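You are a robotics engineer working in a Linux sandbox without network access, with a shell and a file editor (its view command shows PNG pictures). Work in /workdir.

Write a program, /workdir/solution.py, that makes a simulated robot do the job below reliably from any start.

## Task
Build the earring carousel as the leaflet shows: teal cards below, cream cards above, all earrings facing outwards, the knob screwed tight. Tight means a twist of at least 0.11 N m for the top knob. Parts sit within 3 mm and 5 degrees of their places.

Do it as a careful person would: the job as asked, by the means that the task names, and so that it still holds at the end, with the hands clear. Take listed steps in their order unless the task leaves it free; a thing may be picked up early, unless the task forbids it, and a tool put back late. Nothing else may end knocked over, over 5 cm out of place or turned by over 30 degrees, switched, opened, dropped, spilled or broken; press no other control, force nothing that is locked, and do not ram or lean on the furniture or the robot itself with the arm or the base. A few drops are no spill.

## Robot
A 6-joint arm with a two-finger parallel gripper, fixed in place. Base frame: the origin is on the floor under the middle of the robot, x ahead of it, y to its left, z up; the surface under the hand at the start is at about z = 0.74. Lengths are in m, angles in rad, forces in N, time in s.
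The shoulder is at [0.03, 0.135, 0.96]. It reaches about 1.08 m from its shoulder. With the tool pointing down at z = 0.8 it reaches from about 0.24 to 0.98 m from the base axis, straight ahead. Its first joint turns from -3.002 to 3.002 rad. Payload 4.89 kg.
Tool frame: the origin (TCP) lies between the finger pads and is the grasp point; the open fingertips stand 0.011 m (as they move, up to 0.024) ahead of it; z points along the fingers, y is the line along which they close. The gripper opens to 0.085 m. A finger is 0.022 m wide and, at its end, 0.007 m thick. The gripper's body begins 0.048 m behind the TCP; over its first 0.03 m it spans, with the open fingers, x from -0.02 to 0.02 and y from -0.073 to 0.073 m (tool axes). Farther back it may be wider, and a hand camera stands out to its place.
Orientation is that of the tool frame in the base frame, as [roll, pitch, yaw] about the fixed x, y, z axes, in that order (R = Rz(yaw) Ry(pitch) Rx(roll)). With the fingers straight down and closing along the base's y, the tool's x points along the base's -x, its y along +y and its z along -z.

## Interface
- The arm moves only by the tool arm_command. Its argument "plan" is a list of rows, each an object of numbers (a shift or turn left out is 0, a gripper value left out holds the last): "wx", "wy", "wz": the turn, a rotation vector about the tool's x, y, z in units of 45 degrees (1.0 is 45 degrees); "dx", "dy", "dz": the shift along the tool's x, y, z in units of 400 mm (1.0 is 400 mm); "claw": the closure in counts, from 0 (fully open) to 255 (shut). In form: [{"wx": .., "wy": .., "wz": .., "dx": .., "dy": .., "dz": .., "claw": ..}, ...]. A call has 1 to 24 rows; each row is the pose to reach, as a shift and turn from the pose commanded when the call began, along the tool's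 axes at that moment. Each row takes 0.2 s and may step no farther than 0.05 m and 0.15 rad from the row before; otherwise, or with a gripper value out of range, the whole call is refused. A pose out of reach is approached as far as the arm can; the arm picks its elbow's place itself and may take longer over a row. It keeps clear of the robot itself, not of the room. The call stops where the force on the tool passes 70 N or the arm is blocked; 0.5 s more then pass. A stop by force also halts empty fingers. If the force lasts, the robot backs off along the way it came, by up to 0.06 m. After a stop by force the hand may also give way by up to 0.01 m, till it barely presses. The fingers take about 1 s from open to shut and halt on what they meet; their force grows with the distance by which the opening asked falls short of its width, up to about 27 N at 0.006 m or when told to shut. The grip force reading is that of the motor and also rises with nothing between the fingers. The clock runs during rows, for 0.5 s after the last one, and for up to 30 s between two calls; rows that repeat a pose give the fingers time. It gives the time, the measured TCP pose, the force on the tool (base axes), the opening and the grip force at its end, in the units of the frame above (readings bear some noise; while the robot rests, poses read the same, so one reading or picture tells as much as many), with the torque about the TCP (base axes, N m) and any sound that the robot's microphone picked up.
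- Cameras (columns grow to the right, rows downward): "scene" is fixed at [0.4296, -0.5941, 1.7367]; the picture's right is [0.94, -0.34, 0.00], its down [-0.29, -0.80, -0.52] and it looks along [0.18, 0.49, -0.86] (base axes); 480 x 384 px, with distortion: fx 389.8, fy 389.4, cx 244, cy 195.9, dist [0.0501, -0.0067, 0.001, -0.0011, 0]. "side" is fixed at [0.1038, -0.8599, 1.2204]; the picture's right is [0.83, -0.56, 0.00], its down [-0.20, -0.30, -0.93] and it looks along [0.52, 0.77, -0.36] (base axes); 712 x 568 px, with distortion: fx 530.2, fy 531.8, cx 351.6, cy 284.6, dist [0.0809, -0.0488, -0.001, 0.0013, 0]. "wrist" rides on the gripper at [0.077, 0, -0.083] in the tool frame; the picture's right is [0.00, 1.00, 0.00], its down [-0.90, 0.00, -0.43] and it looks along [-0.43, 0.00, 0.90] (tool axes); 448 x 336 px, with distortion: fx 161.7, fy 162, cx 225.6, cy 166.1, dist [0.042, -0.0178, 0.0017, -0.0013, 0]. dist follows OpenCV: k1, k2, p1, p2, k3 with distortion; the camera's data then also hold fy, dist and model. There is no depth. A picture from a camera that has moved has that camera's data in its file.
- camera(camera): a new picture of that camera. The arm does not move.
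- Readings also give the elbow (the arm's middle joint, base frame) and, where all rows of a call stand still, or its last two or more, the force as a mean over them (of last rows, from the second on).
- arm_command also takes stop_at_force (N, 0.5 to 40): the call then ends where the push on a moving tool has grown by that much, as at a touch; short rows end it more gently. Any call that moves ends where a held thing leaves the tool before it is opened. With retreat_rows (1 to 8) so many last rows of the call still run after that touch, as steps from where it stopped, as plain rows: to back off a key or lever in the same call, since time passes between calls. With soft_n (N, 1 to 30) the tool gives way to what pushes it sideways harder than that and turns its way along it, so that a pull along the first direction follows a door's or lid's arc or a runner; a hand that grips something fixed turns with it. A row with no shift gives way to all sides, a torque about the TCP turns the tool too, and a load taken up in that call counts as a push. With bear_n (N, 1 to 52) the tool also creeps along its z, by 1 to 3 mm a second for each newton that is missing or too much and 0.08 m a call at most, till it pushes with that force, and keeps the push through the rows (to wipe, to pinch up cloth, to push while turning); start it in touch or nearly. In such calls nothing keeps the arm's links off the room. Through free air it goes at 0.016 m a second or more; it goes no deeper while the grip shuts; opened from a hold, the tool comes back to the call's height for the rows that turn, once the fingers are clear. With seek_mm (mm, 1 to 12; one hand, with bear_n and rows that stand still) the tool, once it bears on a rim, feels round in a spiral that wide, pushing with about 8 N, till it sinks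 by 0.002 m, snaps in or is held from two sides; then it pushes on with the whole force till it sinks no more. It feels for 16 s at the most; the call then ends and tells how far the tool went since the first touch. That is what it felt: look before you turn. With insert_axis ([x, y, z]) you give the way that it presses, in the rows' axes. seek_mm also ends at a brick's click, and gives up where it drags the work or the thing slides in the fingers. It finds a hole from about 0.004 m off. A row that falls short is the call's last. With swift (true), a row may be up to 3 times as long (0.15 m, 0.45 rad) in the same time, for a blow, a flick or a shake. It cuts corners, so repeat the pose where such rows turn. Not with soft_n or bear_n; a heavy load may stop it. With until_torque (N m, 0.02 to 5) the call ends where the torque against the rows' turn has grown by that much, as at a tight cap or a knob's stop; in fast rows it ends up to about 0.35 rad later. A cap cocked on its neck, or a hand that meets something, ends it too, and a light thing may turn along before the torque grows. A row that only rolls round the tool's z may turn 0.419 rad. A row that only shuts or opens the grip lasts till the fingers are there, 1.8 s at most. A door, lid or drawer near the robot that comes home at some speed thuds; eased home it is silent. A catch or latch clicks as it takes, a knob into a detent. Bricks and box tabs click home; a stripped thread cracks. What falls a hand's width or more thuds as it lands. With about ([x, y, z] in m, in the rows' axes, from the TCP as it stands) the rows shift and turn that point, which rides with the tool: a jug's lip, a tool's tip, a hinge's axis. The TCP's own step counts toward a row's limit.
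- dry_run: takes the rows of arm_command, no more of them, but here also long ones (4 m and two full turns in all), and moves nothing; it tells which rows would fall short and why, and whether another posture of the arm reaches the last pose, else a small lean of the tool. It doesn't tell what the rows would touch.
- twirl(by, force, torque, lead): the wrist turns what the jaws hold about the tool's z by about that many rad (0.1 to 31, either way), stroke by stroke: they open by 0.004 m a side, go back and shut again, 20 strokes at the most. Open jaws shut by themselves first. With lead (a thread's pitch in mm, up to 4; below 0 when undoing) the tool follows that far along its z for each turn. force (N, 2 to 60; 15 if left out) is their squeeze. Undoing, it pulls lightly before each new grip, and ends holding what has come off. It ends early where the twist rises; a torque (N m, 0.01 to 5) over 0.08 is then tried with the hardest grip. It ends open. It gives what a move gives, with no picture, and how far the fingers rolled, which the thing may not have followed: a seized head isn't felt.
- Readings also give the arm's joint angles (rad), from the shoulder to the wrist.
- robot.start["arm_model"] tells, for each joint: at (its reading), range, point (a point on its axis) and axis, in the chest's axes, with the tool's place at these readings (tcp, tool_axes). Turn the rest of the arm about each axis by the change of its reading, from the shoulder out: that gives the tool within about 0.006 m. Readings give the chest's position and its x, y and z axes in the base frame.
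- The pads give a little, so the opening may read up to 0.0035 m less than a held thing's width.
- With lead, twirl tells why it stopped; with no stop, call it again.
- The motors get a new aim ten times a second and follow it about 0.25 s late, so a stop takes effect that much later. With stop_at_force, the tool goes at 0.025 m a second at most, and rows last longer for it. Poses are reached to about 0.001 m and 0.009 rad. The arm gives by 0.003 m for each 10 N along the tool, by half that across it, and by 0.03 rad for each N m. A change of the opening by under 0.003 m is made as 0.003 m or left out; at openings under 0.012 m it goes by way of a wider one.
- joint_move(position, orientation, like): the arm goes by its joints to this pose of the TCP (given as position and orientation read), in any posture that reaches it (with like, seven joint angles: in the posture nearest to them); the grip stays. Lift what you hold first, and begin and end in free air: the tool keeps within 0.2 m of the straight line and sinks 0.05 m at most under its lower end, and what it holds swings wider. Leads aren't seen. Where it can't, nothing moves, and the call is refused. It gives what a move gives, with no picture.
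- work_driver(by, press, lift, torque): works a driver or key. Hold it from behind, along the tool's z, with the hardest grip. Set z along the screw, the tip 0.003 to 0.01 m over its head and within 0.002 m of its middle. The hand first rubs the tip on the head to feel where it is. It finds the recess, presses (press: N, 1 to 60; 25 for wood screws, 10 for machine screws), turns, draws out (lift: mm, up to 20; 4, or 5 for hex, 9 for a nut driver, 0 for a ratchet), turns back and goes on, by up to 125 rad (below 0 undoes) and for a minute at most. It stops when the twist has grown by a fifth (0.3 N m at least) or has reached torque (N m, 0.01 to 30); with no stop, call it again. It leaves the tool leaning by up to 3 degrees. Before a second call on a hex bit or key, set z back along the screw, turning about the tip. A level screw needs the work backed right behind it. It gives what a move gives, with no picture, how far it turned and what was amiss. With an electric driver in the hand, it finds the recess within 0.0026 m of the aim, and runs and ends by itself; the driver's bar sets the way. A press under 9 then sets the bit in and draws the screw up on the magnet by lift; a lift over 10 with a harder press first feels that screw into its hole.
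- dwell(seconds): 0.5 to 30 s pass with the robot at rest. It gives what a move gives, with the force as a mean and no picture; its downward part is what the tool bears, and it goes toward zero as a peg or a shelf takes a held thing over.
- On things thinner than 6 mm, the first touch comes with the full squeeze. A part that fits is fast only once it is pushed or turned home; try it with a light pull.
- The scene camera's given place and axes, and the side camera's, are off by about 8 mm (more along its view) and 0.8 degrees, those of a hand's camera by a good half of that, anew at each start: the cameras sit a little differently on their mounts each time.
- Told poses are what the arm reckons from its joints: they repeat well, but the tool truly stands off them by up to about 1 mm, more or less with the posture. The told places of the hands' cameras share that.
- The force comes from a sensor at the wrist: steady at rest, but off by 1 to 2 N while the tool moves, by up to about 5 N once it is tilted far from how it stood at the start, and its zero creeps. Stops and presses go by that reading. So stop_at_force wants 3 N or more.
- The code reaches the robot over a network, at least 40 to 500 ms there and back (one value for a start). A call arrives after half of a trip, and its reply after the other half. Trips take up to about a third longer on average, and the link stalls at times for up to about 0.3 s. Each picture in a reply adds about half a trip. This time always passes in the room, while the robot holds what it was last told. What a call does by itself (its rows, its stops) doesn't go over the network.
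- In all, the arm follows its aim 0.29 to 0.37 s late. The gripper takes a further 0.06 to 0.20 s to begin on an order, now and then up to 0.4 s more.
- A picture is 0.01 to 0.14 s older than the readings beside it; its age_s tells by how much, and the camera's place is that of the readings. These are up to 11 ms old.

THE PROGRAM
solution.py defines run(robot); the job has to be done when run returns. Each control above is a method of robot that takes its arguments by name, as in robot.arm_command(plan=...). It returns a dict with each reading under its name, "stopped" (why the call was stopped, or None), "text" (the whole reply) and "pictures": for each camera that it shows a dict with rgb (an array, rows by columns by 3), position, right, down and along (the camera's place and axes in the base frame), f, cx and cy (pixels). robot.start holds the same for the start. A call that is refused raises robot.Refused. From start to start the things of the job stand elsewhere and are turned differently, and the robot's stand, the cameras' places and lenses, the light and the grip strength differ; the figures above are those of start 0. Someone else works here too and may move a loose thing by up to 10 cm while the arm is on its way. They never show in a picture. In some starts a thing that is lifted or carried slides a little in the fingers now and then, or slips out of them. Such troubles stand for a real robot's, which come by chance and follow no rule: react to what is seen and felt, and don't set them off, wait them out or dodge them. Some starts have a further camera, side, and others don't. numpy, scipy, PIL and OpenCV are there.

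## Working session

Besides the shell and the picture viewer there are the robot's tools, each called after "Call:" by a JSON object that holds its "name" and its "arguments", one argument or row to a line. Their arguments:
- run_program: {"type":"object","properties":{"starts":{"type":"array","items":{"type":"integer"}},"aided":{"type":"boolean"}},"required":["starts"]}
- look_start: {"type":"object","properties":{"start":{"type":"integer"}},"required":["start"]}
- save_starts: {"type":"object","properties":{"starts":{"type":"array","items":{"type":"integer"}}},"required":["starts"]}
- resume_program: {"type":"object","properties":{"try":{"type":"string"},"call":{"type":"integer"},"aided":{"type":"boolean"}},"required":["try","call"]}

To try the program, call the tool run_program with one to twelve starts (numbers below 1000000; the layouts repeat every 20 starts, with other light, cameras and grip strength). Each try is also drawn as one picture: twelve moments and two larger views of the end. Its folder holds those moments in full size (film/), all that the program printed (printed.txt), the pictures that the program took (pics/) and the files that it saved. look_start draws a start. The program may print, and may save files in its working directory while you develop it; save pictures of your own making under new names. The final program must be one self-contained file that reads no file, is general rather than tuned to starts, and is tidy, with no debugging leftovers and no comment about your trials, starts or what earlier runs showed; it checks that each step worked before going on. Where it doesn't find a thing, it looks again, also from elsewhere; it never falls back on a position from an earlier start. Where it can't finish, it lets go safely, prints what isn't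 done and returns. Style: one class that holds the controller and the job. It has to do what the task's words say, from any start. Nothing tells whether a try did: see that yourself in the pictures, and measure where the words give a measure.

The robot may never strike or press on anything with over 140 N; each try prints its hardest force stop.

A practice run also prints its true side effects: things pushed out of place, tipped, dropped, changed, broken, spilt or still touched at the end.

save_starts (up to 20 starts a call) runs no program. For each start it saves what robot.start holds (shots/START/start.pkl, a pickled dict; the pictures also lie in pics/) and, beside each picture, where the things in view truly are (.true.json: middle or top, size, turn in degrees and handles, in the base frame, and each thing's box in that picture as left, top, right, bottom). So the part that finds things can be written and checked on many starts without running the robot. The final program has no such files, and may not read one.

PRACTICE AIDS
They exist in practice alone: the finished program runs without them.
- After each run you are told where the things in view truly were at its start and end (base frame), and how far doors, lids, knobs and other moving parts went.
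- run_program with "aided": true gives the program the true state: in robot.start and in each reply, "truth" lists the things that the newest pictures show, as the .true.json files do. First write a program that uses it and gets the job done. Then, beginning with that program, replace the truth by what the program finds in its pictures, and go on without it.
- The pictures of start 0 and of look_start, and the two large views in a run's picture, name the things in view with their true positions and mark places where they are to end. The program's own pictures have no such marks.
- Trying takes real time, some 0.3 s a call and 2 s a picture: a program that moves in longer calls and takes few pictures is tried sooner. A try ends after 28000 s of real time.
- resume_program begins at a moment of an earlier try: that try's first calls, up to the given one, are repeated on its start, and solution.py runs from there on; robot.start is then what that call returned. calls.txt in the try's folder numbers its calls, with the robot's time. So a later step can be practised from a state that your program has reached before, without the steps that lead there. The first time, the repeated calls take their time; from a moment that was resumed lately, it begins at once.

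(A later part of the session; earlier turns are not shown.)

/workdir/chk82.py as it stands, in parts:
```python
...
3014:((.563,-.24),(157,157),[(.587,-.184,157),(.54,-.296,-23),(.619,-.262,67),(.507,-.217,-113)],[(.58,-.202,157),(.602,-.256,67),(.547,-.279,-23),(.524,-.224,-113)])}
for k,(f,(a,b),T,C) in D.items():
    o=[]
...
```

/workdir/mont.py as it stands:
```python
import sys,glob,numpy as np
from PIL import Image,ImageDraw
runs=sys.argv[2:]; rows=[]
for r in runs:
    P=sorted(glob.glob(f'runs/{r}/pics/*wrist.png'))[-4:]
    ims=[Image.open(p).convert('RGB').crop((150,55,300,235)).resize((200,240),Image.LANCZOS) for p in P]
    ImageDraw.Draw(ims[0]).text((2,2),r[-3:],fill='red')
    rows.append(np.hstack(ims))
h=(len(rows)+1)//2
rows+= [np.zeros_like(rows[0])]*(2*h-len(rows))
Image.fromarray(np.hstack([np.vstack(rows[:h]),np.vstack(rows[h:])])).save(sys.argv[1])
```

View /workdir/v/end1.png

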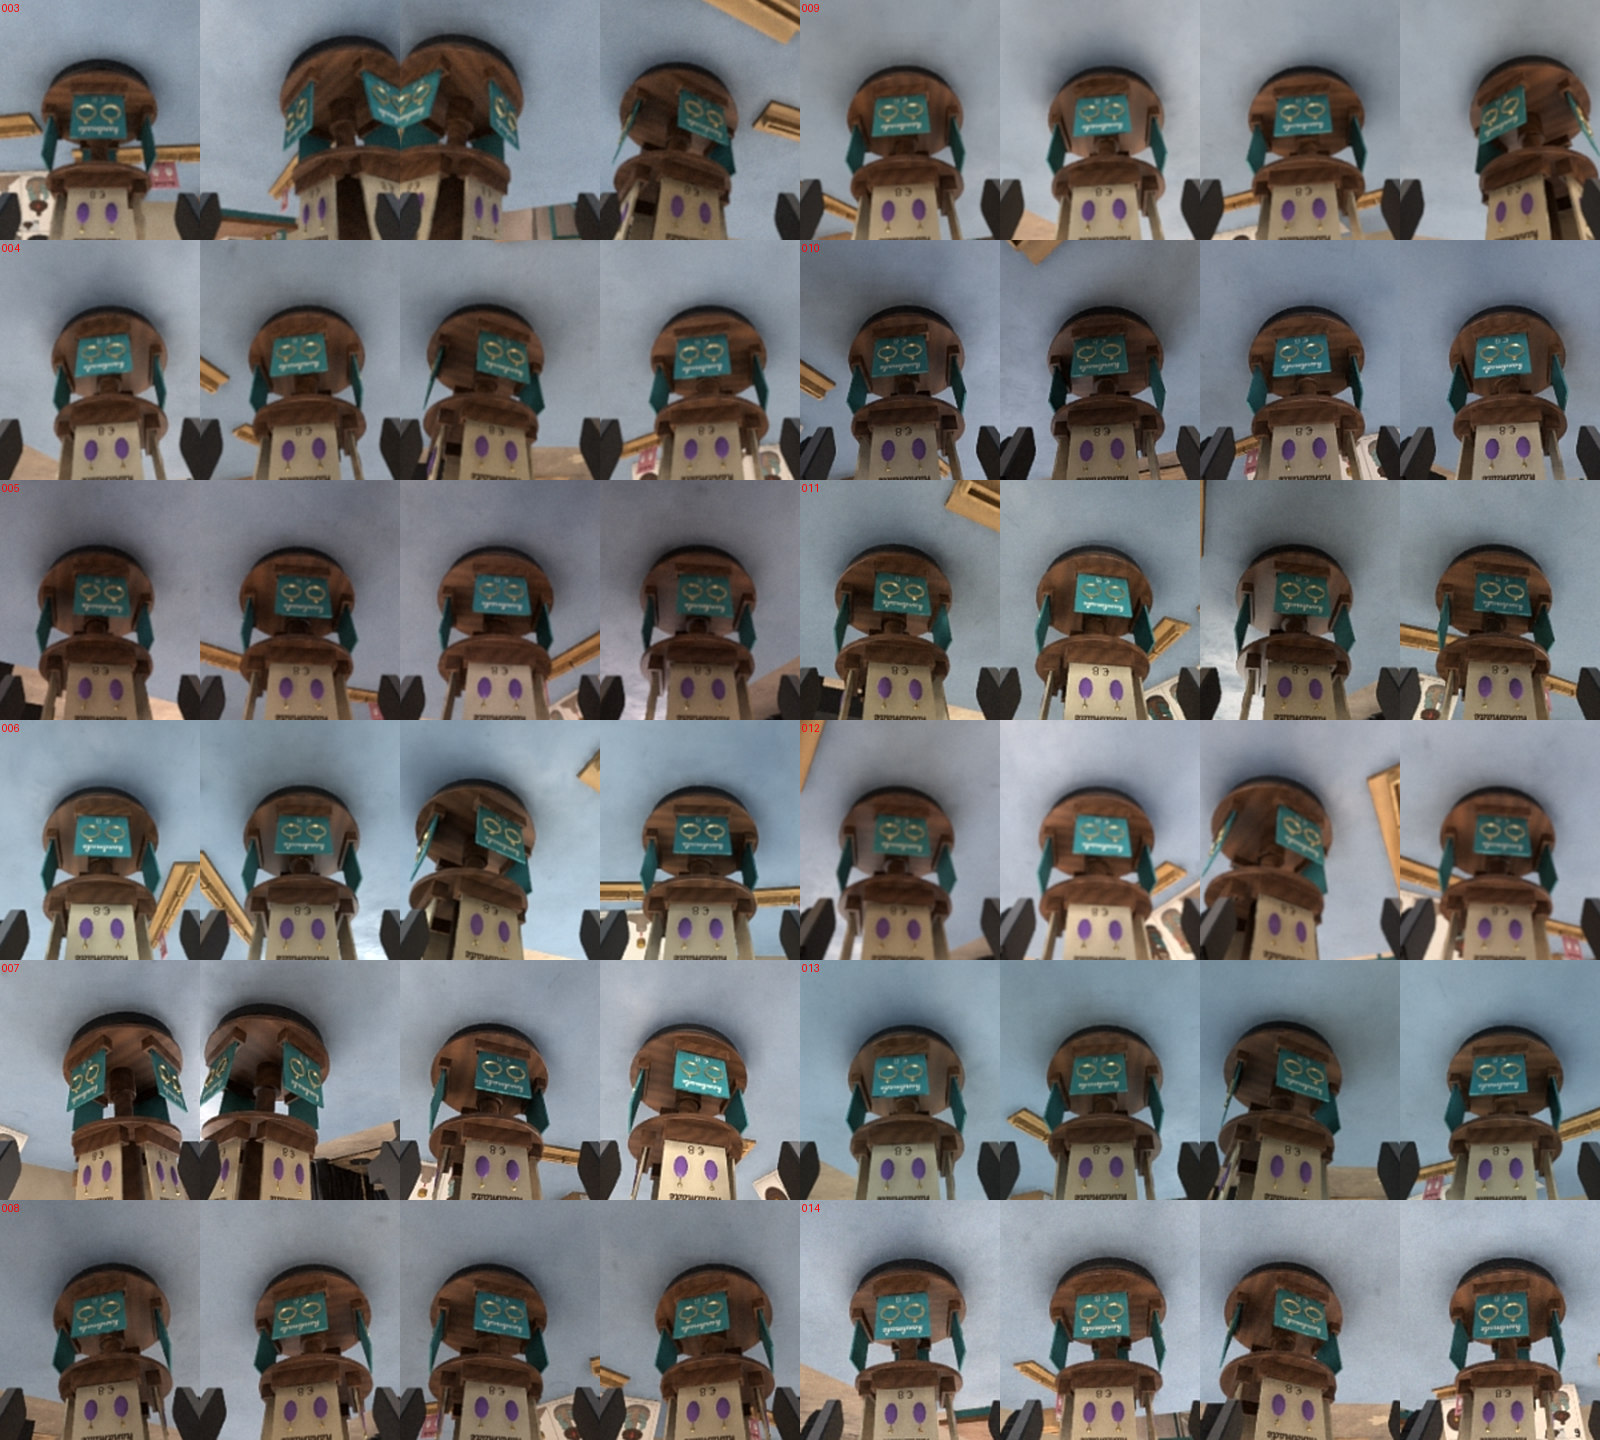

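Call:
{"name": "run_program", "arguments": {
  "starts": [3015,3016,3017,3018,3019,3020,3021,3022]
}}

```text
start 3015: the program ran to its end; ended at 1545 s after 639 calls; force stops 0; side effects: none; picture: runs/083_start3015/film.png
truly, at the start (base frame, m): carousel foot middle [0.614, -0.073, 0.842], turned 66.0 degrees; bearing ring middle [0.696, 0.054, 0.745], turned 95.0 degrees; spacer tube middle [0.715, 0.199, 0.767], turned -159.0 degrees; large tier middle [0.582, 0.206, 0.76], turned 164.0 degrees; earring card middle [0.793, 0.336, 0.782], turned -90.0 degrees; earring card middle [0.793, 0.132, 0.782], turned -90.0 degrees; earring card middle [0.775, -0.263, 0.782], turned -91.0 degrees; earring card middle [0.774, -0.331, 0.782], turned -91.0 degrees; small tier middle [0.612, -0.286, 0.775], turned 39.0 degrees; earring card middle [0.793, 0.268, 0.782], turned -90.0 degrees; earring card middle [0.793, 0.064, 0.782], turned -90.0 degrees; earring card middle [0.777, -0.195, 0.782], turned -91.0 degrees; earring card middle [0.771, -0.467, 0.782], turned -91.0 degrees; top knob middle [0.621, -0.403, 0.749], turned 36.0 degrees; earring card middle [0.793, 0.2, 0.782], turned -90.0 degrees; card rack middle [0.795, 0.2, 0.751], turned -90.0 degrees
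truly, at the end (base frame, m): carousel foot middle [0.614, -0.073, 0.842], turned 66.0 degrees; bearing ring middle [0.614, -0.073, 0.761], turned 54.0 degrees; spacer tube middle [0.614, -0.073, 0.834], turned -158.0 degrees; large tier middle [0.614, -0.073, 0.786], turned 135.0 degrees; earring card middle [0.657, -0.03, 0.806], turned 135.0 degrees; earring card middle [0.571, -0.116, 0.806], turned -45.0 degrees; earring card middle [0.657, -0.115, 0.806], turned 45.0 degrees; earring card middle [0.572, -0.029, 0.806], turned -135.0 degrees; small tier middle [0.614, -0.073, 0.896], turned 44.0 degrees; earring card middle [0.584, -0.043, 0.901], turned -136.0 degrees; earring card middle [0.644, -0.103, 0.901], turned 44.0 degrees; earring card middle [0.644, -0.044, 0.901], turned 134.0 degrees; earring card middle [0.583, -0.103, 0.901], turned -46.0 degrees; top knob middle [0.614, -0.073, 0.941], turned 42.0 degrees; earring card middle [0.793, 0.2, 0.782], turned -90.0 degrees; card rack middle [0.795, 0.2, 0.751], turned -90.0 degrees
Setback at the ring: the arm stopped in row 4: the held thing left the tool; the commanded pose is now the measured one.
Setback at teal card 1: the arm stopped in row 5: the held thing left the tool; the commanded pose is now the measured one.
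Setback at teal card 2: the arm stopped in row 4: the held thing left the tool; the commanded pose is now the measured one.
Setback at teal card 3: the arm stopped in row 7: the held thing left the tool; the commanded pose is now the measured one.
Setback at teal card 3: the arm stopped in row 4: the held thing left the tool; the commanded pose is now the measured one.
The carousel is built.

start 3016: the program ran to its end; ended at 1208 s after 540 calls; force stops 0; side effects: none; picture: runs/083_start3016/film.png
truly, at the start (base frame, m): carousel foot middle [0.697, -0.054, 0.842], turned 61.0 degrees; bearing ring middle [0.724, 0.434, 0.745], turned 31.0 degrees; spacer tube middle [0.808, 0.45, 0.767], turned 115.0 degrees; large tier middle [0.637, 0.192, 0.76], turned -122.0 degrees; earring card middle [0.874, 0.348, 0.782], turned -81.0 degrees; earring card middle [0.906, 0.147, 0.782], turned -81.0 degrees; earring card middle [0.847, -0.217, 0.782], turned -87.0 degrees; earring card middle [0.851, -0.285, 0.782], turned -87.0 degrees; small tier middle [0.726, -0.252, 0.775], turned 166.0 degrees; earring card middle [0.885, 0.281, 0.782], turned -81.0 degrees; earring card middle [0.917, 0.079, 0.782], turned -81.0 degrees; earring card middle [0.844, -0.149, 0.782], turned -87.0 degrees; earring card middle [0.858, -0.421, 0.782], turned -87.0 degrees; top knob middle [0.66, -0.383, 0.749], turned -50.0 degrees
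truly, at the end (base frame, m): carousel foot middle [0.697, -0.054, 0.842], turned 61.0 degrees; bearing ring middle [0.697, -0.054, 0.761], turned 27.0 degrees; spacer tube middle [0.697, -0.053, 0.834], turned 115.0 degrees; large tier middle [0.697, -0.053, 0.786], turned -134.0 degrees; earring card middle [0.653, -0.011, 0.806], turned -134.0 degrees; earring card middle [0.655, -0.097, 0.806], turned -44.0 degrees; earring card middle [0.739, -0.011, 0.806], turned 136.0 degrees; earring card middle [0.741, -0.095, 0.806], turned 46.0 degrees; small tier middle [0.697, -0.053, 0.896], turned 136.0 degrees; earring card middle [0.666, -0.024, 0.901], turned -134.0 degrees; earring card middle [0.728, -0.083, 0.901], turned 46.0 degrees; earring card middle [0.725, -0.025, 0.901], turned 136.0 degrees; earring card middle [0.668, -0.085, 0.901], turned -44.0 degrees; top knob middle [0.697, -0.054, 0.941], turned -44.0 degrees; card rack middle [0.853, -0.285, 0.751], turned -87.0 degrees; earring card middle [0.855, -0.353, 0.782], turned -87.0 degrees
Setback at cream card 2: the arm stopped in row 4: the held thing left the tool; the commanded pose is now the measured one.
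Setback at cream card 4: the arm stopped in row 17: the held thing left the tool; the commanded pose is now the measured one.
Setback at cream card 4: the arm stopped in row 4: the held thing left the tool; the commanded pose is now the measured one.
The carousel is built.

start 3017: the program ran to its end; ended at 1032 s after 464 calls; force stops 0; side effects: none; picture: runs/083_start3017/film.png
truly, at the start (base frame, m): carousel foot middle [0.602, -0.095, 0.842], turned 67.0 degrees; bearing ring middle [0.879, 0.427, 0.745], turned -133.0 degrees; spacer tube middle [0.902, 0.354, 0.767], turned -171.0 degrees; large tier middle [0.563, 0.134, 0.76], turned -81.0 degrees; earring card middle [0.934, 0.237, 0.782], turned -106.0 degrees; earring card middle [0.877, 0.041, 0.782], turned -106.0 degrees; earring card middle [0.778, -0.226, 0.782], turned -91.0 degrees; earring card middle [0.777, -0.294, 0.782], turned -91.0 degrees; small tier middle [0.636, -0.288, 0.775], turned -68.0 degrees; earring card middle [0.915, 0.172, 0.782], turned -106.0 degrees; earring card middle [0.858, -0.024, 0.782], turned -106.0 degrees; earring card middle [0.78, -0.158, 0.782], turned -91.0 degrees; earring card middle [0.774, -0.43, 0.782], turned -91.0 degrees; top knob middle [0.432, -0.352, 0.749], turned 66.0 degrees; earring card middle [0.896, 0.107, 0.782], turned -106.0 degrees; card rack middle [0.898, 0.106, 0.751], turned -106.0 degrees
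truly, at the end (base frame, m): carousel foot middle [0.602, -0.095, 0.842], turned 67.0 degrees; bearing ring middle [0.602, -0.095, 0.761], turned -158.0 degrees; spacer tube middle [0.602, -0.095, 0.834], turned 170.0 degrees; large tier middle [0.602, -0.095, 0.786], turned -90.0 degrees; earring card middle [0.542, -0.095, 0.806], turned -90.0 degrees; earring card middle [0.663, -0.096, 0.806], turned 90.0 degrees; earring card middle [0.603, -0.035, 0.806], turned -180.0 degrees; earring card middle [0.603, -0.156, 0.806], turned 0.0 degrees; small tier middle [0.603, -0.095, 0.896], turned -91.0 degrees; earring card middle [0.604, -0.052, 0.901], turned 179.0 degrees; earring card middle [0.602, -0.137, 0.901], turned -1.0 degrees; earring card middle [0.644, -0.095, 0.901], turned 89.0 degrees; earring card middle [0.56, -0.094, 0.901], turned -91.0 degrees; top knob middle [0.602, -0.095, 0.941], turned 58.0 degrees; card rack middle [0.778, -0.294, 0.751], turned -91.0 degrees; earring card middle [0.895, 0.107, 0.782], turned -106.0 degrees
Setback at teal card 1: the arm stopped in row 4: the held thing left the tool; the commanded pose is now the measured one.
Setback at teal card 1: the arm stopped in row 4: the held thing left the tool; the commanded pose is now the measured one.
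Setback at the knob: the knob is not where it was.
The carousel is built.

start 3018: the program ran to its end; ended at 971 s after 415 calls; force stops 0; side effects: none; picture: runs/083_start3018/film.png
truly, at the start (base frame, m): carousel foot middle [0.608, -0.186, 0.842], turned -78.0 degrees; bearing ring middle [0.64, 0.306, 0.745], turned -124.0 degrees; spacer tube middle [0.591, -0.072, 0.767], turned -1.0 degrees; large tier middle [0.543, 0.064, 0.76], turned 109.0 degrees; earring card middle [0.773, 0.221, 0.782], turned -76.0 degrees; earring card middle [0.823, 0.023, 0.782], turned -76.0 degrees; earring card middle [0.753, -0.336, 0.782], turned -89.0 degrees; earring card middle [0.754, -0.404, 0.782], turned -89.0 degrees; small tier middle [0.573, -0.485, 0.775], turned -114.0 degrees; earring card middle [0.79, 0.155, 0.782], turned -76.0 degrees; earring card middle [0.84, -0.043, 0.782], turned -76.0 degrees; earring card middle [0.751, -0.268, 0.782], turned -89.0 degrees; earring card middle [0.758, -0.54, 0.782], turned -89.0 degrees; top knob middle [0.686, -0.365, 0.749], turned -106.0 degrees
truly, at the end (base frame, m): carousel foot middle [0.608, -0.186, 0.842], turned -78.0 degrees; bearing ring middle [0.609, -0.186, 0.761], turned -92.0 degrees; spacer tube middle [0.608, -0.187, 0.834], turned 0.0 degrees; large tier middle [0.608, -0.186, 0.786], turned 68.0 degrees; earring card middle [0.586, -0.241, 0.806], turned -22.0 degrees; earring card middle [0.664, -0.208, 0.806], turned 68.0 degrees; earring card middle [0.631, -0.13, 0.806], turned 158.0 degrees; earring card middle [0.552, -0.163, 0.806], turned -112.0 degrees; small tier middle [0.608, -0.187, 0.896], turned -113.0 degrees; earring card middle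 [0.625, -0.148, 0.901], turned 157.0 degrees; earring card middle [0.592, -0.226, 0.901], turned -23.0 degrees; earring card middle [0.647, -0.204, 0.901], turned 68.0 degrees; earring card middle [0.569, -0.171, 0.901], turned -113.0 degrees; top knob middle [0.608, -0.186, 0.941], turned -103.0 degrees; earring card middle [0.807, 0.089, 0.782], turned -76.0 degrees; card rack middle [0.756, -0.404, 0.751], turned -89.0 degrees
The carousel is built.

start 3019: the program ran to its end; ended at 1085 s after 420 calls; force stops 0; side effects: none; picture: runs/083_start3019/film.png
truly, at the start (base frame, m): carousel foot middle [0.567, -0.231, 0.842], turned -90.0 degrees; bearing ring middle [0.813, -0.145, 0.745], turned -112.0 degrees; spacer tube middle [0.631, 0.183, 0.767], turned -129.0 degrees; large tier middle [0.498, 0.018, 0.76], turned -176.0 degrees; earring card middle [0.742, 0.18, 0.782], turned -91.0 degrees; earring card middle [0.739, -0.024, 0.782], turned -91.0 degrees; earring card middle [0.746, -0.342, 0.782], turned -77.0 degrees; earring card middle [0.761, -0.408, 0.782], turned -77.0 degrees; small tier middle [0.568, -0.459, 0.775], turned -176.0 degrees; earring card middle [0.741, 0.112, 0.782], turned -91.0 degrees; earring card middle [0.739, -0.092, 0.782], turned -91.0 degrees; earring card middle [0.73, -0.276, 0.782], turned -77.0 degrees; earring card middle [0.793, -0.54, 0.782], turned -77.0 degrees; top knob middle [0.605, -0.357, 0.749], turned 72.0 degrees; earring card middle [0.74, 0.044, 0.782], turned -91.0 degrees; card rack middle [0.742, 0.044, 0.751], turned -91.0 degrees
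truly, at the end (base frame, m): carousel foot middle [0.567, -0.231, 0.842], turned -90.0 degrees; bearing ring middle [0.567, -0.231, 0.761], turned -92.0 degrees; spacer tube middle [0.567, -0.23, 0.834], turned -137.0 degrees; large tier middle [0.567, -0.23, 0.786], turned -137.0 degrees; earring card middle [0.609, -0.275, 0.806], turned 43.0 degrees; earring card middle [0.523, -0.272, 0.806], turned -47.0 degrees; earring card middle [0.612, -0.189, 0.806], turned 133.0 degrees; earring card middle [0.526, -0.186, 0.806], turned -137.0 degrees; small tier middle [0.567, -0.231, 0.896], turned -137.0 degrees; earring card middle [0.596, -0.261, 0.901], turned 43.0 degrees; earring card middle [0.597, -0.201, 0.901], turned 133.0 degrees; earring card middle [0.537, -0.2, 0.901], turned -137.0 degrees; earring card middle [0.536, -0.26, 0.901], turned -47.0 degrees; top knob middle [0.567, -0.231, 0.941], turned 78.0 degrees; earring card middle [0.741, 0.044, 0.782], turned -91.0 degrees; card rack middle [0.743, 0.044, 0.751], turned -91.0 degrees
Setback at the large tier: the large tier is not where it was.
Setback at teal card 1: the arm stopped in row 4: the held thing left the tool; the commanded pose is now the measured one.
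The carousel is built.

start 3020: the program ran to its end; ended at 960 s after 417 calls; force stops 0; side effects: none; picture: runs/083_start3020/film.png
truly, at the start (base frame, m): carousel foot middle [0.538, -0.06, 0.842], turned 79.0 degrees; bearing ring middle [0.797, 0.428, 0.745], turned 68.0 degrees; spacer tube middle [0.786, 0.105, 0.767], turned -164.0 degrees; large tier middle [0.469, 0.152, 0.76], turned -132.0 degrees; earring card middle [0.718, 0.209, 0.782], turned -94.0 degrees; earring card middle [0.705, 0.005, 0.782], turned -94.0 degrees; earring card middle [0.807, -0.246, 0.782], turned -87.0 degrees; earring card middle [0.81, -0.313, 0.782], turned -87.0 degrees; small tier middle [0.49, -0.281, 0.775], turned -128.0 degrees; earring card middle [0.713, 0.141, 0.782], turned -94.0 degrees; earring card middle [0.7, -0.063, 0.782], turned -94.0 degrees; earring card middle [0.803, -0.178, 0.782], turned -87.0 degrees; earring card middle [0.817, -0.449, 0.782], turned -87.0 degrees; top knob middle [0.694, -0.358, 0.749], turned 153.0 degrees; earring card middle [0.813, -0.381, 0.782], turned -87.0 degrees
truly, at the end (base frame, m): carousel foot middle [0.538, -0.06, 0.842], turned 79.0 degrees; bearing ring middle [0.538, -0.059, 0.761], turned 2.0 degrees; spacer tube middle [0.538, -0.059, 0.834], turned -179.0 degrees; large tier middle [0.538, -0.059, 0.786], turned -134.0 degrees; earring card middle [0.58, -0.015, 0.806], turned 136.0 degrees; earring card middle [0.496, -0.102, 0.806], turned -44.0 degrees; earring card middle [0.494, -0.017, 0.806], turned -134.0 degrees; earring card middle [0.583, -0.1, 0.806], turned 46.0 degrees; small tier middle [0.539, -0.059, 0.896], turned -133.0 degrees; earring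 card middle [0.568, -0.028, 0.901], turned 137.0 degrees; earring card middle [0.509, -0.09, 0.901], turned -43.0 degrees; earring card middle [0.57, -0.088, 0.901], turned 47.0 degrees; earring card middle [0.507, -0.03, 0.901], turned -133.0 degrees; top knob middle [0.538, -0.06, 0.941], turned 157.0 degrees; earring card middle [0.71, 0.073, 0.782], turned -94.0 degrees; card rack middle [0.711, 0.073, 0.751], turned -94.0 degrees
The carousel is built.

start 3021: the program ran to its end; ended at 890 s after 397 calls; force stops 0; side effects: none; picture: runs/083_start3021/film.png
truly, at the start (base frame, m): carousel foot middle [0.522, -0.202, 0.842], turned 178.0 degrees; bearing ring middle [0.617, 0.223, 0.745], turned 160.0 degrees; spacer tube middle [0.598, 0.156, 0.767], turned -3.0 degrees; large tier middle [0.545, 0.011, 0.76], turned 19.0 degrees; earring card middle [0.684, 0.153, 0.782], turned -89.0 degrees; earring card middle [0.688, -0.051, 0.782], turned -89.0 degrees; earring card middle [0.743, -0.382, 0.782], turned -90.0 degrees; earring card middle [0.743, -0.45, 0.782], turned -90.0 degrees; small tier middle [0.613, -0.374, 0.775], turned -78.0 degrees; earring card middle [0.685, 0.085, 0.782], turned -89.0 degrees; earring card middle [0.69, -0.119, 0.782], turned -89.0 degrees; earring card middle [0.743, -0.314, 0.782], turned -90.0 degrees; earring card middle [0.743, -0.586, 0.782], turned -90.0 degrees; top knob middle [0.594, -0.634, 0.749], turned 8.0 degrees; earring card middle [0.743, -0.518, 0.782], turned -90.0 degrees; card rack middle [0.745, -0.45, 0.751], turned -90.0 degrees
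truly, at the end (base frame, m): carousel foot middle [0.522, -0.202, 0.842], turned 178.0 degrees; bearing ring middle [0.522, -0.201, 0.761], turned 136.0 degrees; spacer tube middle [0.522, -0.202, 0.834], turned -25.0 degrees; large tier middle [0.522, -0.202, 0.786], turned 20.0 degrees; earring card middle [0.579, -0.181, 0.806], turned 110.0 degrees; earring card middle [0.466, -0.223, 0.806], turned -70.0 degrees; earring card middle [0.502, -0.145, 0.806], turned -160.0 degrees; earring card middle [0.544, -0.258, 0.806], turned 20.0 degrees; small tier middle [0.522, -0.202, 0.896], turned -69.0 degrees; earring card middle [0.561, -0.187, 0.901], turned 111.0 degrees; earring card middle [0.507, -0.162, 0.901], turned -159.0 degrees; earring card middle [0.538, -0.242, 0.901], turned 21.0 degrees; earring card middle [0.483, -0.218, 0.901], turned -69.0 degrees; top knob middle [0.522, -0.202, 0.941], turned 14.0 degrees; card rack middle [0.745, -0.45, 0.751], turned -90.0 degrees; earring card middle [0.743, -0.518, 0.782], turned -90.0 degrees
The carousel is built.

start 3022: the program ran to its end; ended at 916 s after 403 calls; force stops 0; side effects: none; picture: runs/083_start3022/film.png
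truly, at the start (base frame, m): carousel foot middle [0.647, -0.149, 0.842], turned 2.0 degrees; bearing ring middle [0.723, 0.202, 0.745], turned 168.0 degrees; spacer tube middle [0.861, 0.309, 0.767], turned -126.0 degrees; large tier middle [0.653, 0.041, 0.76], turned -77.0 degrees; earring card middle [0.846, 0.191, 0.782], turned -90.0 degrees; earring card middle [0.847, -0.013, 0.782], turned -90.0 degrees; earring card middle [0.863, -0.262, 0.782], turned -89.0 degrees; earring card middle [0.864, -0.33, 0.782], turned -89.0 degrees; small tier middle [0.7, -0.381, 0.775], turned -73.0 degrees; earring card middle [0.846, 0.123, 0.782], turned -90.0 degrees; earring card middle [0.848, -0.081, 0.782], turned -90.0 degrees; earring card middle [0.861, -0.194, 0.782], turned -89.0 degrees; earring card middle [0.867, -0.466, 0.782], turned -89.0 degrees; top knob middle [0.682, -0.49, 0.749], turned 146.0 degrees
truly, at the end (base frame, m): carousel foot middle [0.647, -0.149, 0.842], turned 2.0 degrees; bearing ring middle [0.647, -0.149, 0.761], turned 160.0 degrees; spacer tube middle [0.647, -0.148, 0.834], turned -132.0 degrees; large tier middle [0.647, -0.148, 0.786], turned -70.0 degrees; earring card middle [0.627, -0.091, 0.806], turned -160.0 degrees; earring card middle [0.705, -0.128, 0.806], turned 110.0 degrees; earring card middle [0.668, -0.205, 0.806], turned 20.0 degrees; earring card middle [0.59, -0.169, 0.806], turned -70.0 degrees; small tier middle [0.647, -0.149, 0.896], turned -70.0 degrees; earring card middle [0.633, -0.109, 0.901], turned -160.0 degrees; earring card middle [0.687, -0.134, 0.901], turned 110.0 degrees; earring card middle [0.661, -0.189, 0.901], turned 20.0 degrees; earring card middle [0.607, -0.164, 0.901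], turned -70.0 degrees; top knob middle [0.647, -0.149, 0.941], turned 147.0 degrees; card rack middle [0.866, -0.33, 0.751], turned -89.0 degrees; earring card middle [0.865, -0.398, 0.782], turned -89.0 degrees
The carousel is built.
```

```bash
cd /workdir && cmp solution.py runs/083_start3022/solution.py && cmp solution.py runs/082_start3003/solution.py && echo same-file; python3 mont.py v/end2.png $(ls runs | grep '^083_'); python3 - <<'E'
src=open('chk82.py').read(); loop=src[src.index('for k,(f'):]
import numpy as np
D={3015:((.614,-.073),(135,44),[(.657,-.03,135),(.571,-.116,-45),(.657,-.115,45),(.572,-.029,-135)],[(.584,-.043,-136),(.644,-.103,44),(.644,-.044,134),(.583,-.103,-46)]),
3016:((.697,-.054),(-134,136),[(.653,-.011,-134),(.655,-.097,-44),(.739,-.011,136),(.741,-.095,46)],[(.666,-.024,-134),(.728,-.083,46),(.725,-.025,136),(.668,-.085,-44)]),
3017:((.602,-.095),(-90,-91),[(.542,-.095,-90),(.663,-.096,90),(.603,-.035,-180),(.603,-.156,0)],[(.604,-.052,179),(.602,-.137,-1),(.644,-.095,89),(.56,-.094,-91)]),
3018:((.608,-.186),(68,-113),[(.586,-.241,-22),(.664,-.208,68),(.631,-.13,158),(.552,-.163,-112)],[(.625,-.148,157),(.592,-.226,-23),(.647,-.204,68),(.569,-.171,-113)]),
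3019:((.567,-.231),(-137,-137),[(.609,-.275,43),(.523,-.272,-47),(.612,-.189,133),(.526,-.186,-137)],[(.596,-.261,43),(.597,-.201,133),(.537,-.2,-137),(.536,-.26,-47)]),
3020:((.538,-.06),(-134,-133),[(.58,-.015,136),(.496,-.102,-44),(.494,-.017,-134),(.583,-.1,46)],[(.568,-.028,137),(.509,-.09,-43),(.57,-.088,47),(.507,-.03,-133)]),
3021:((.522,-.202),(20,-69),[(.579,-.181,110),(.466,-.223,-70),(.502,-.145,-160),(.544,-.258,20)],[(.561,-.187,111),(.507,-.162,-159),(.538,-.242,21),(.483,-.218,-69)]),
3022:((.647,-.149),(-70,-70),[(.627,-.091,-160),(.705,-.128,110),(.668,-.205,20),(.59,-.169,-70)],[(.633,-.109,-160),(.687,-.134,110),(.661,-.189,20),(.607,-.164,-70)])}
exec(loop)
E
echo slips; grep -c "left the tool" runs/08[23]_*/printed.txt | grep -v ":0"; echo moved; grep "not where" runs/08[23]_*/printed.txt; echo other; grep -hv "left the tool\|not where\|is built" runs/08[23]_*/printed.txt; echo "knob stops in the logged batch:"; grep -h "TEXT" runs/081_start2012/log.txt | cut -c1-200
```

```text
same-file
3015 tiers differ by 1 deg | lower: outwards 60.1..60.8 mm, sideways <=1.4 | upper: outwards 41.7..43.1 mm, sideways <=0.7
3016 tiers differ by 0 deg | lower: outwards 60.1..61.5 mm, sideways <=1.1 | upper: outwards 40.3..43.1 mm, sideways <=0.7
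3017 tiers differ by 1 deg | lower: outwards 60.0..61.0 mm, sideways <=1.0 | upper: outwards 42.0..43.0 mm, sideways <=1.2
3018 tiers differ by 1 deg | lower: outwards 59.2..60.5 mm, sideways <=0.6 | upper: outwards 41.6..43.1 mm, sideways <=2.1
3019 tiers differ by 0 deg | lower: outwards 60.1..61.6 mm, sideways <=0.7 | upper: outwards 41.7..43.1 mm, sideways <=1.5
3020 tiers differ by -1 deg | lower: outwards 59.4..61.5 mm, sideways <=2.5 | upper: outwards 41.7..43.9 mm, sideways <=1.3
3021 tiers differ by -1 deg | lower: outwards 59.8..60.7 mm, sideways <=1.5 | upper: outwards 41.8..43.1 mm, sideways <=1.0
3022 tiers differ by 0 deg | lower: outwards 59.8..61.7 mm, sideways <=1.0 | upper: outwards 42.4..42.7 mm, sideways <=0.5
slips
runs/082_start3006/printed.txt:3
runs/083_start3015/printed.txt:5
runs/083_start3016/printed.txt:3
runs/083_start3017/printed.txt:2
runs/083_start3019/printed.txt:1
moved
runs/082_start3003/printed.txt:Setback at the knob: the knob is not where it was.
runs/082_start3008/printed.txt:Setback at the knob: the knob is not where it was.
runs/083_start3017/printed.txt:Setback at the knob: the knob is not where it was.
runs/083_start3019/printed.txt:Setback at the large tier: the large tier is not where it was.
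other
knob stops in the logged batch:
[272 614s]    TEXT None 19.024  []
[273 681s]    TEXT None 15.708  []
[274 745s]    TEXT the twist at the wrist rose to the torque asked for 2.391  []
[275 773s]    TEXT the twist at the wrist rose to the torque asked for 0.0  []
```

View /workdir/v/end2.png

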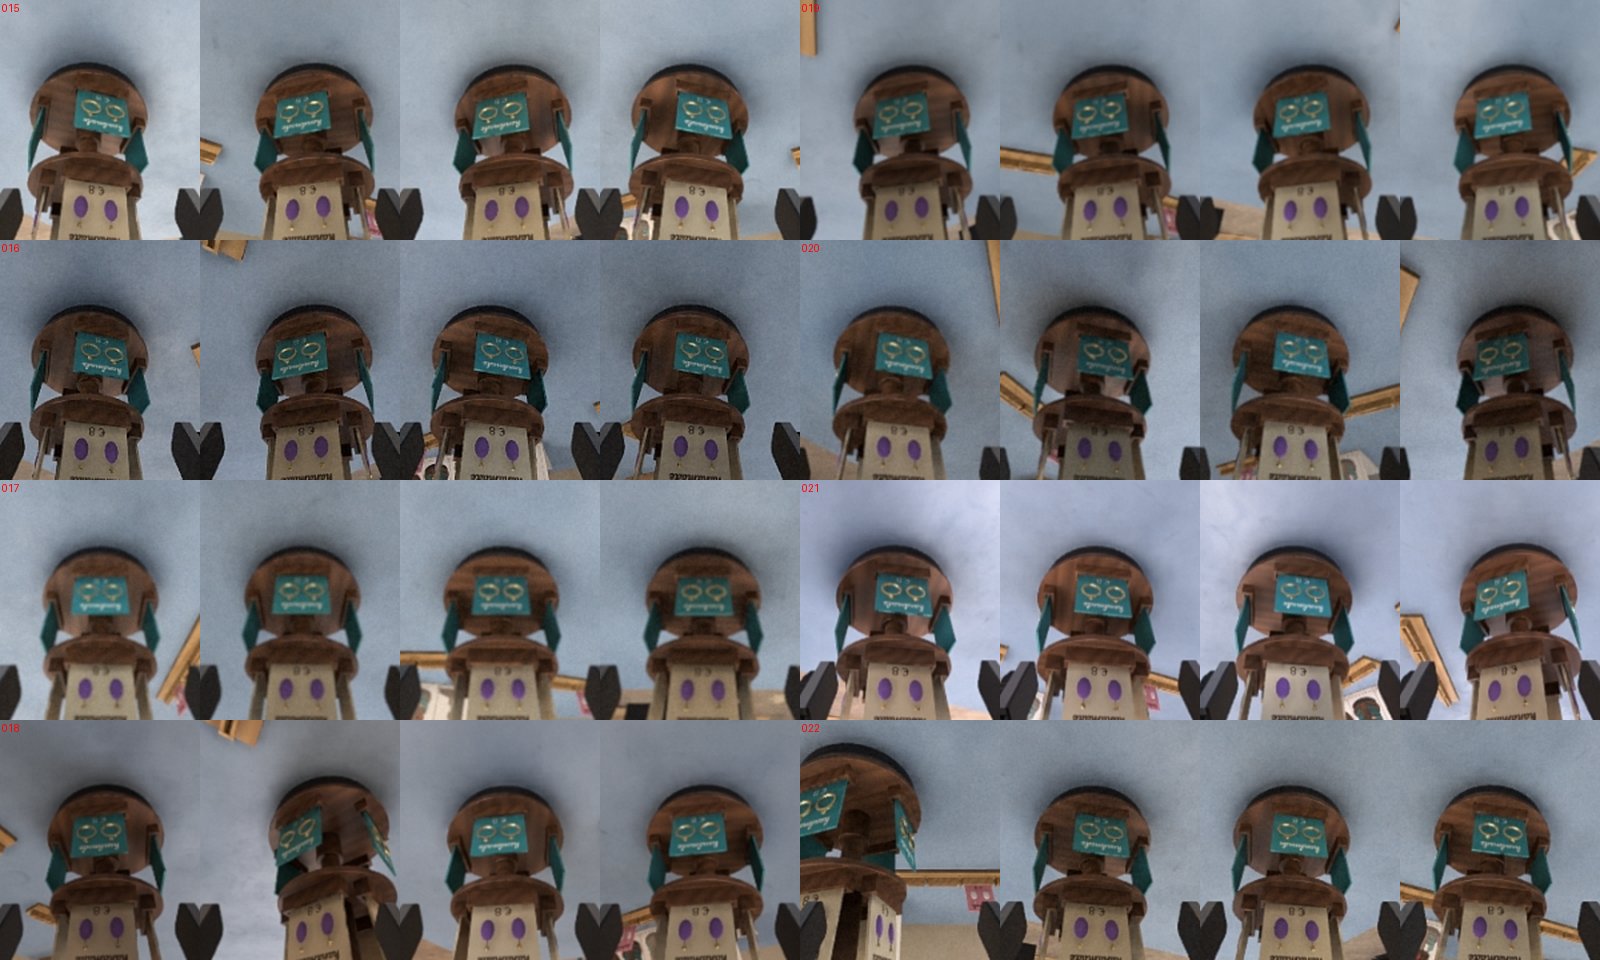

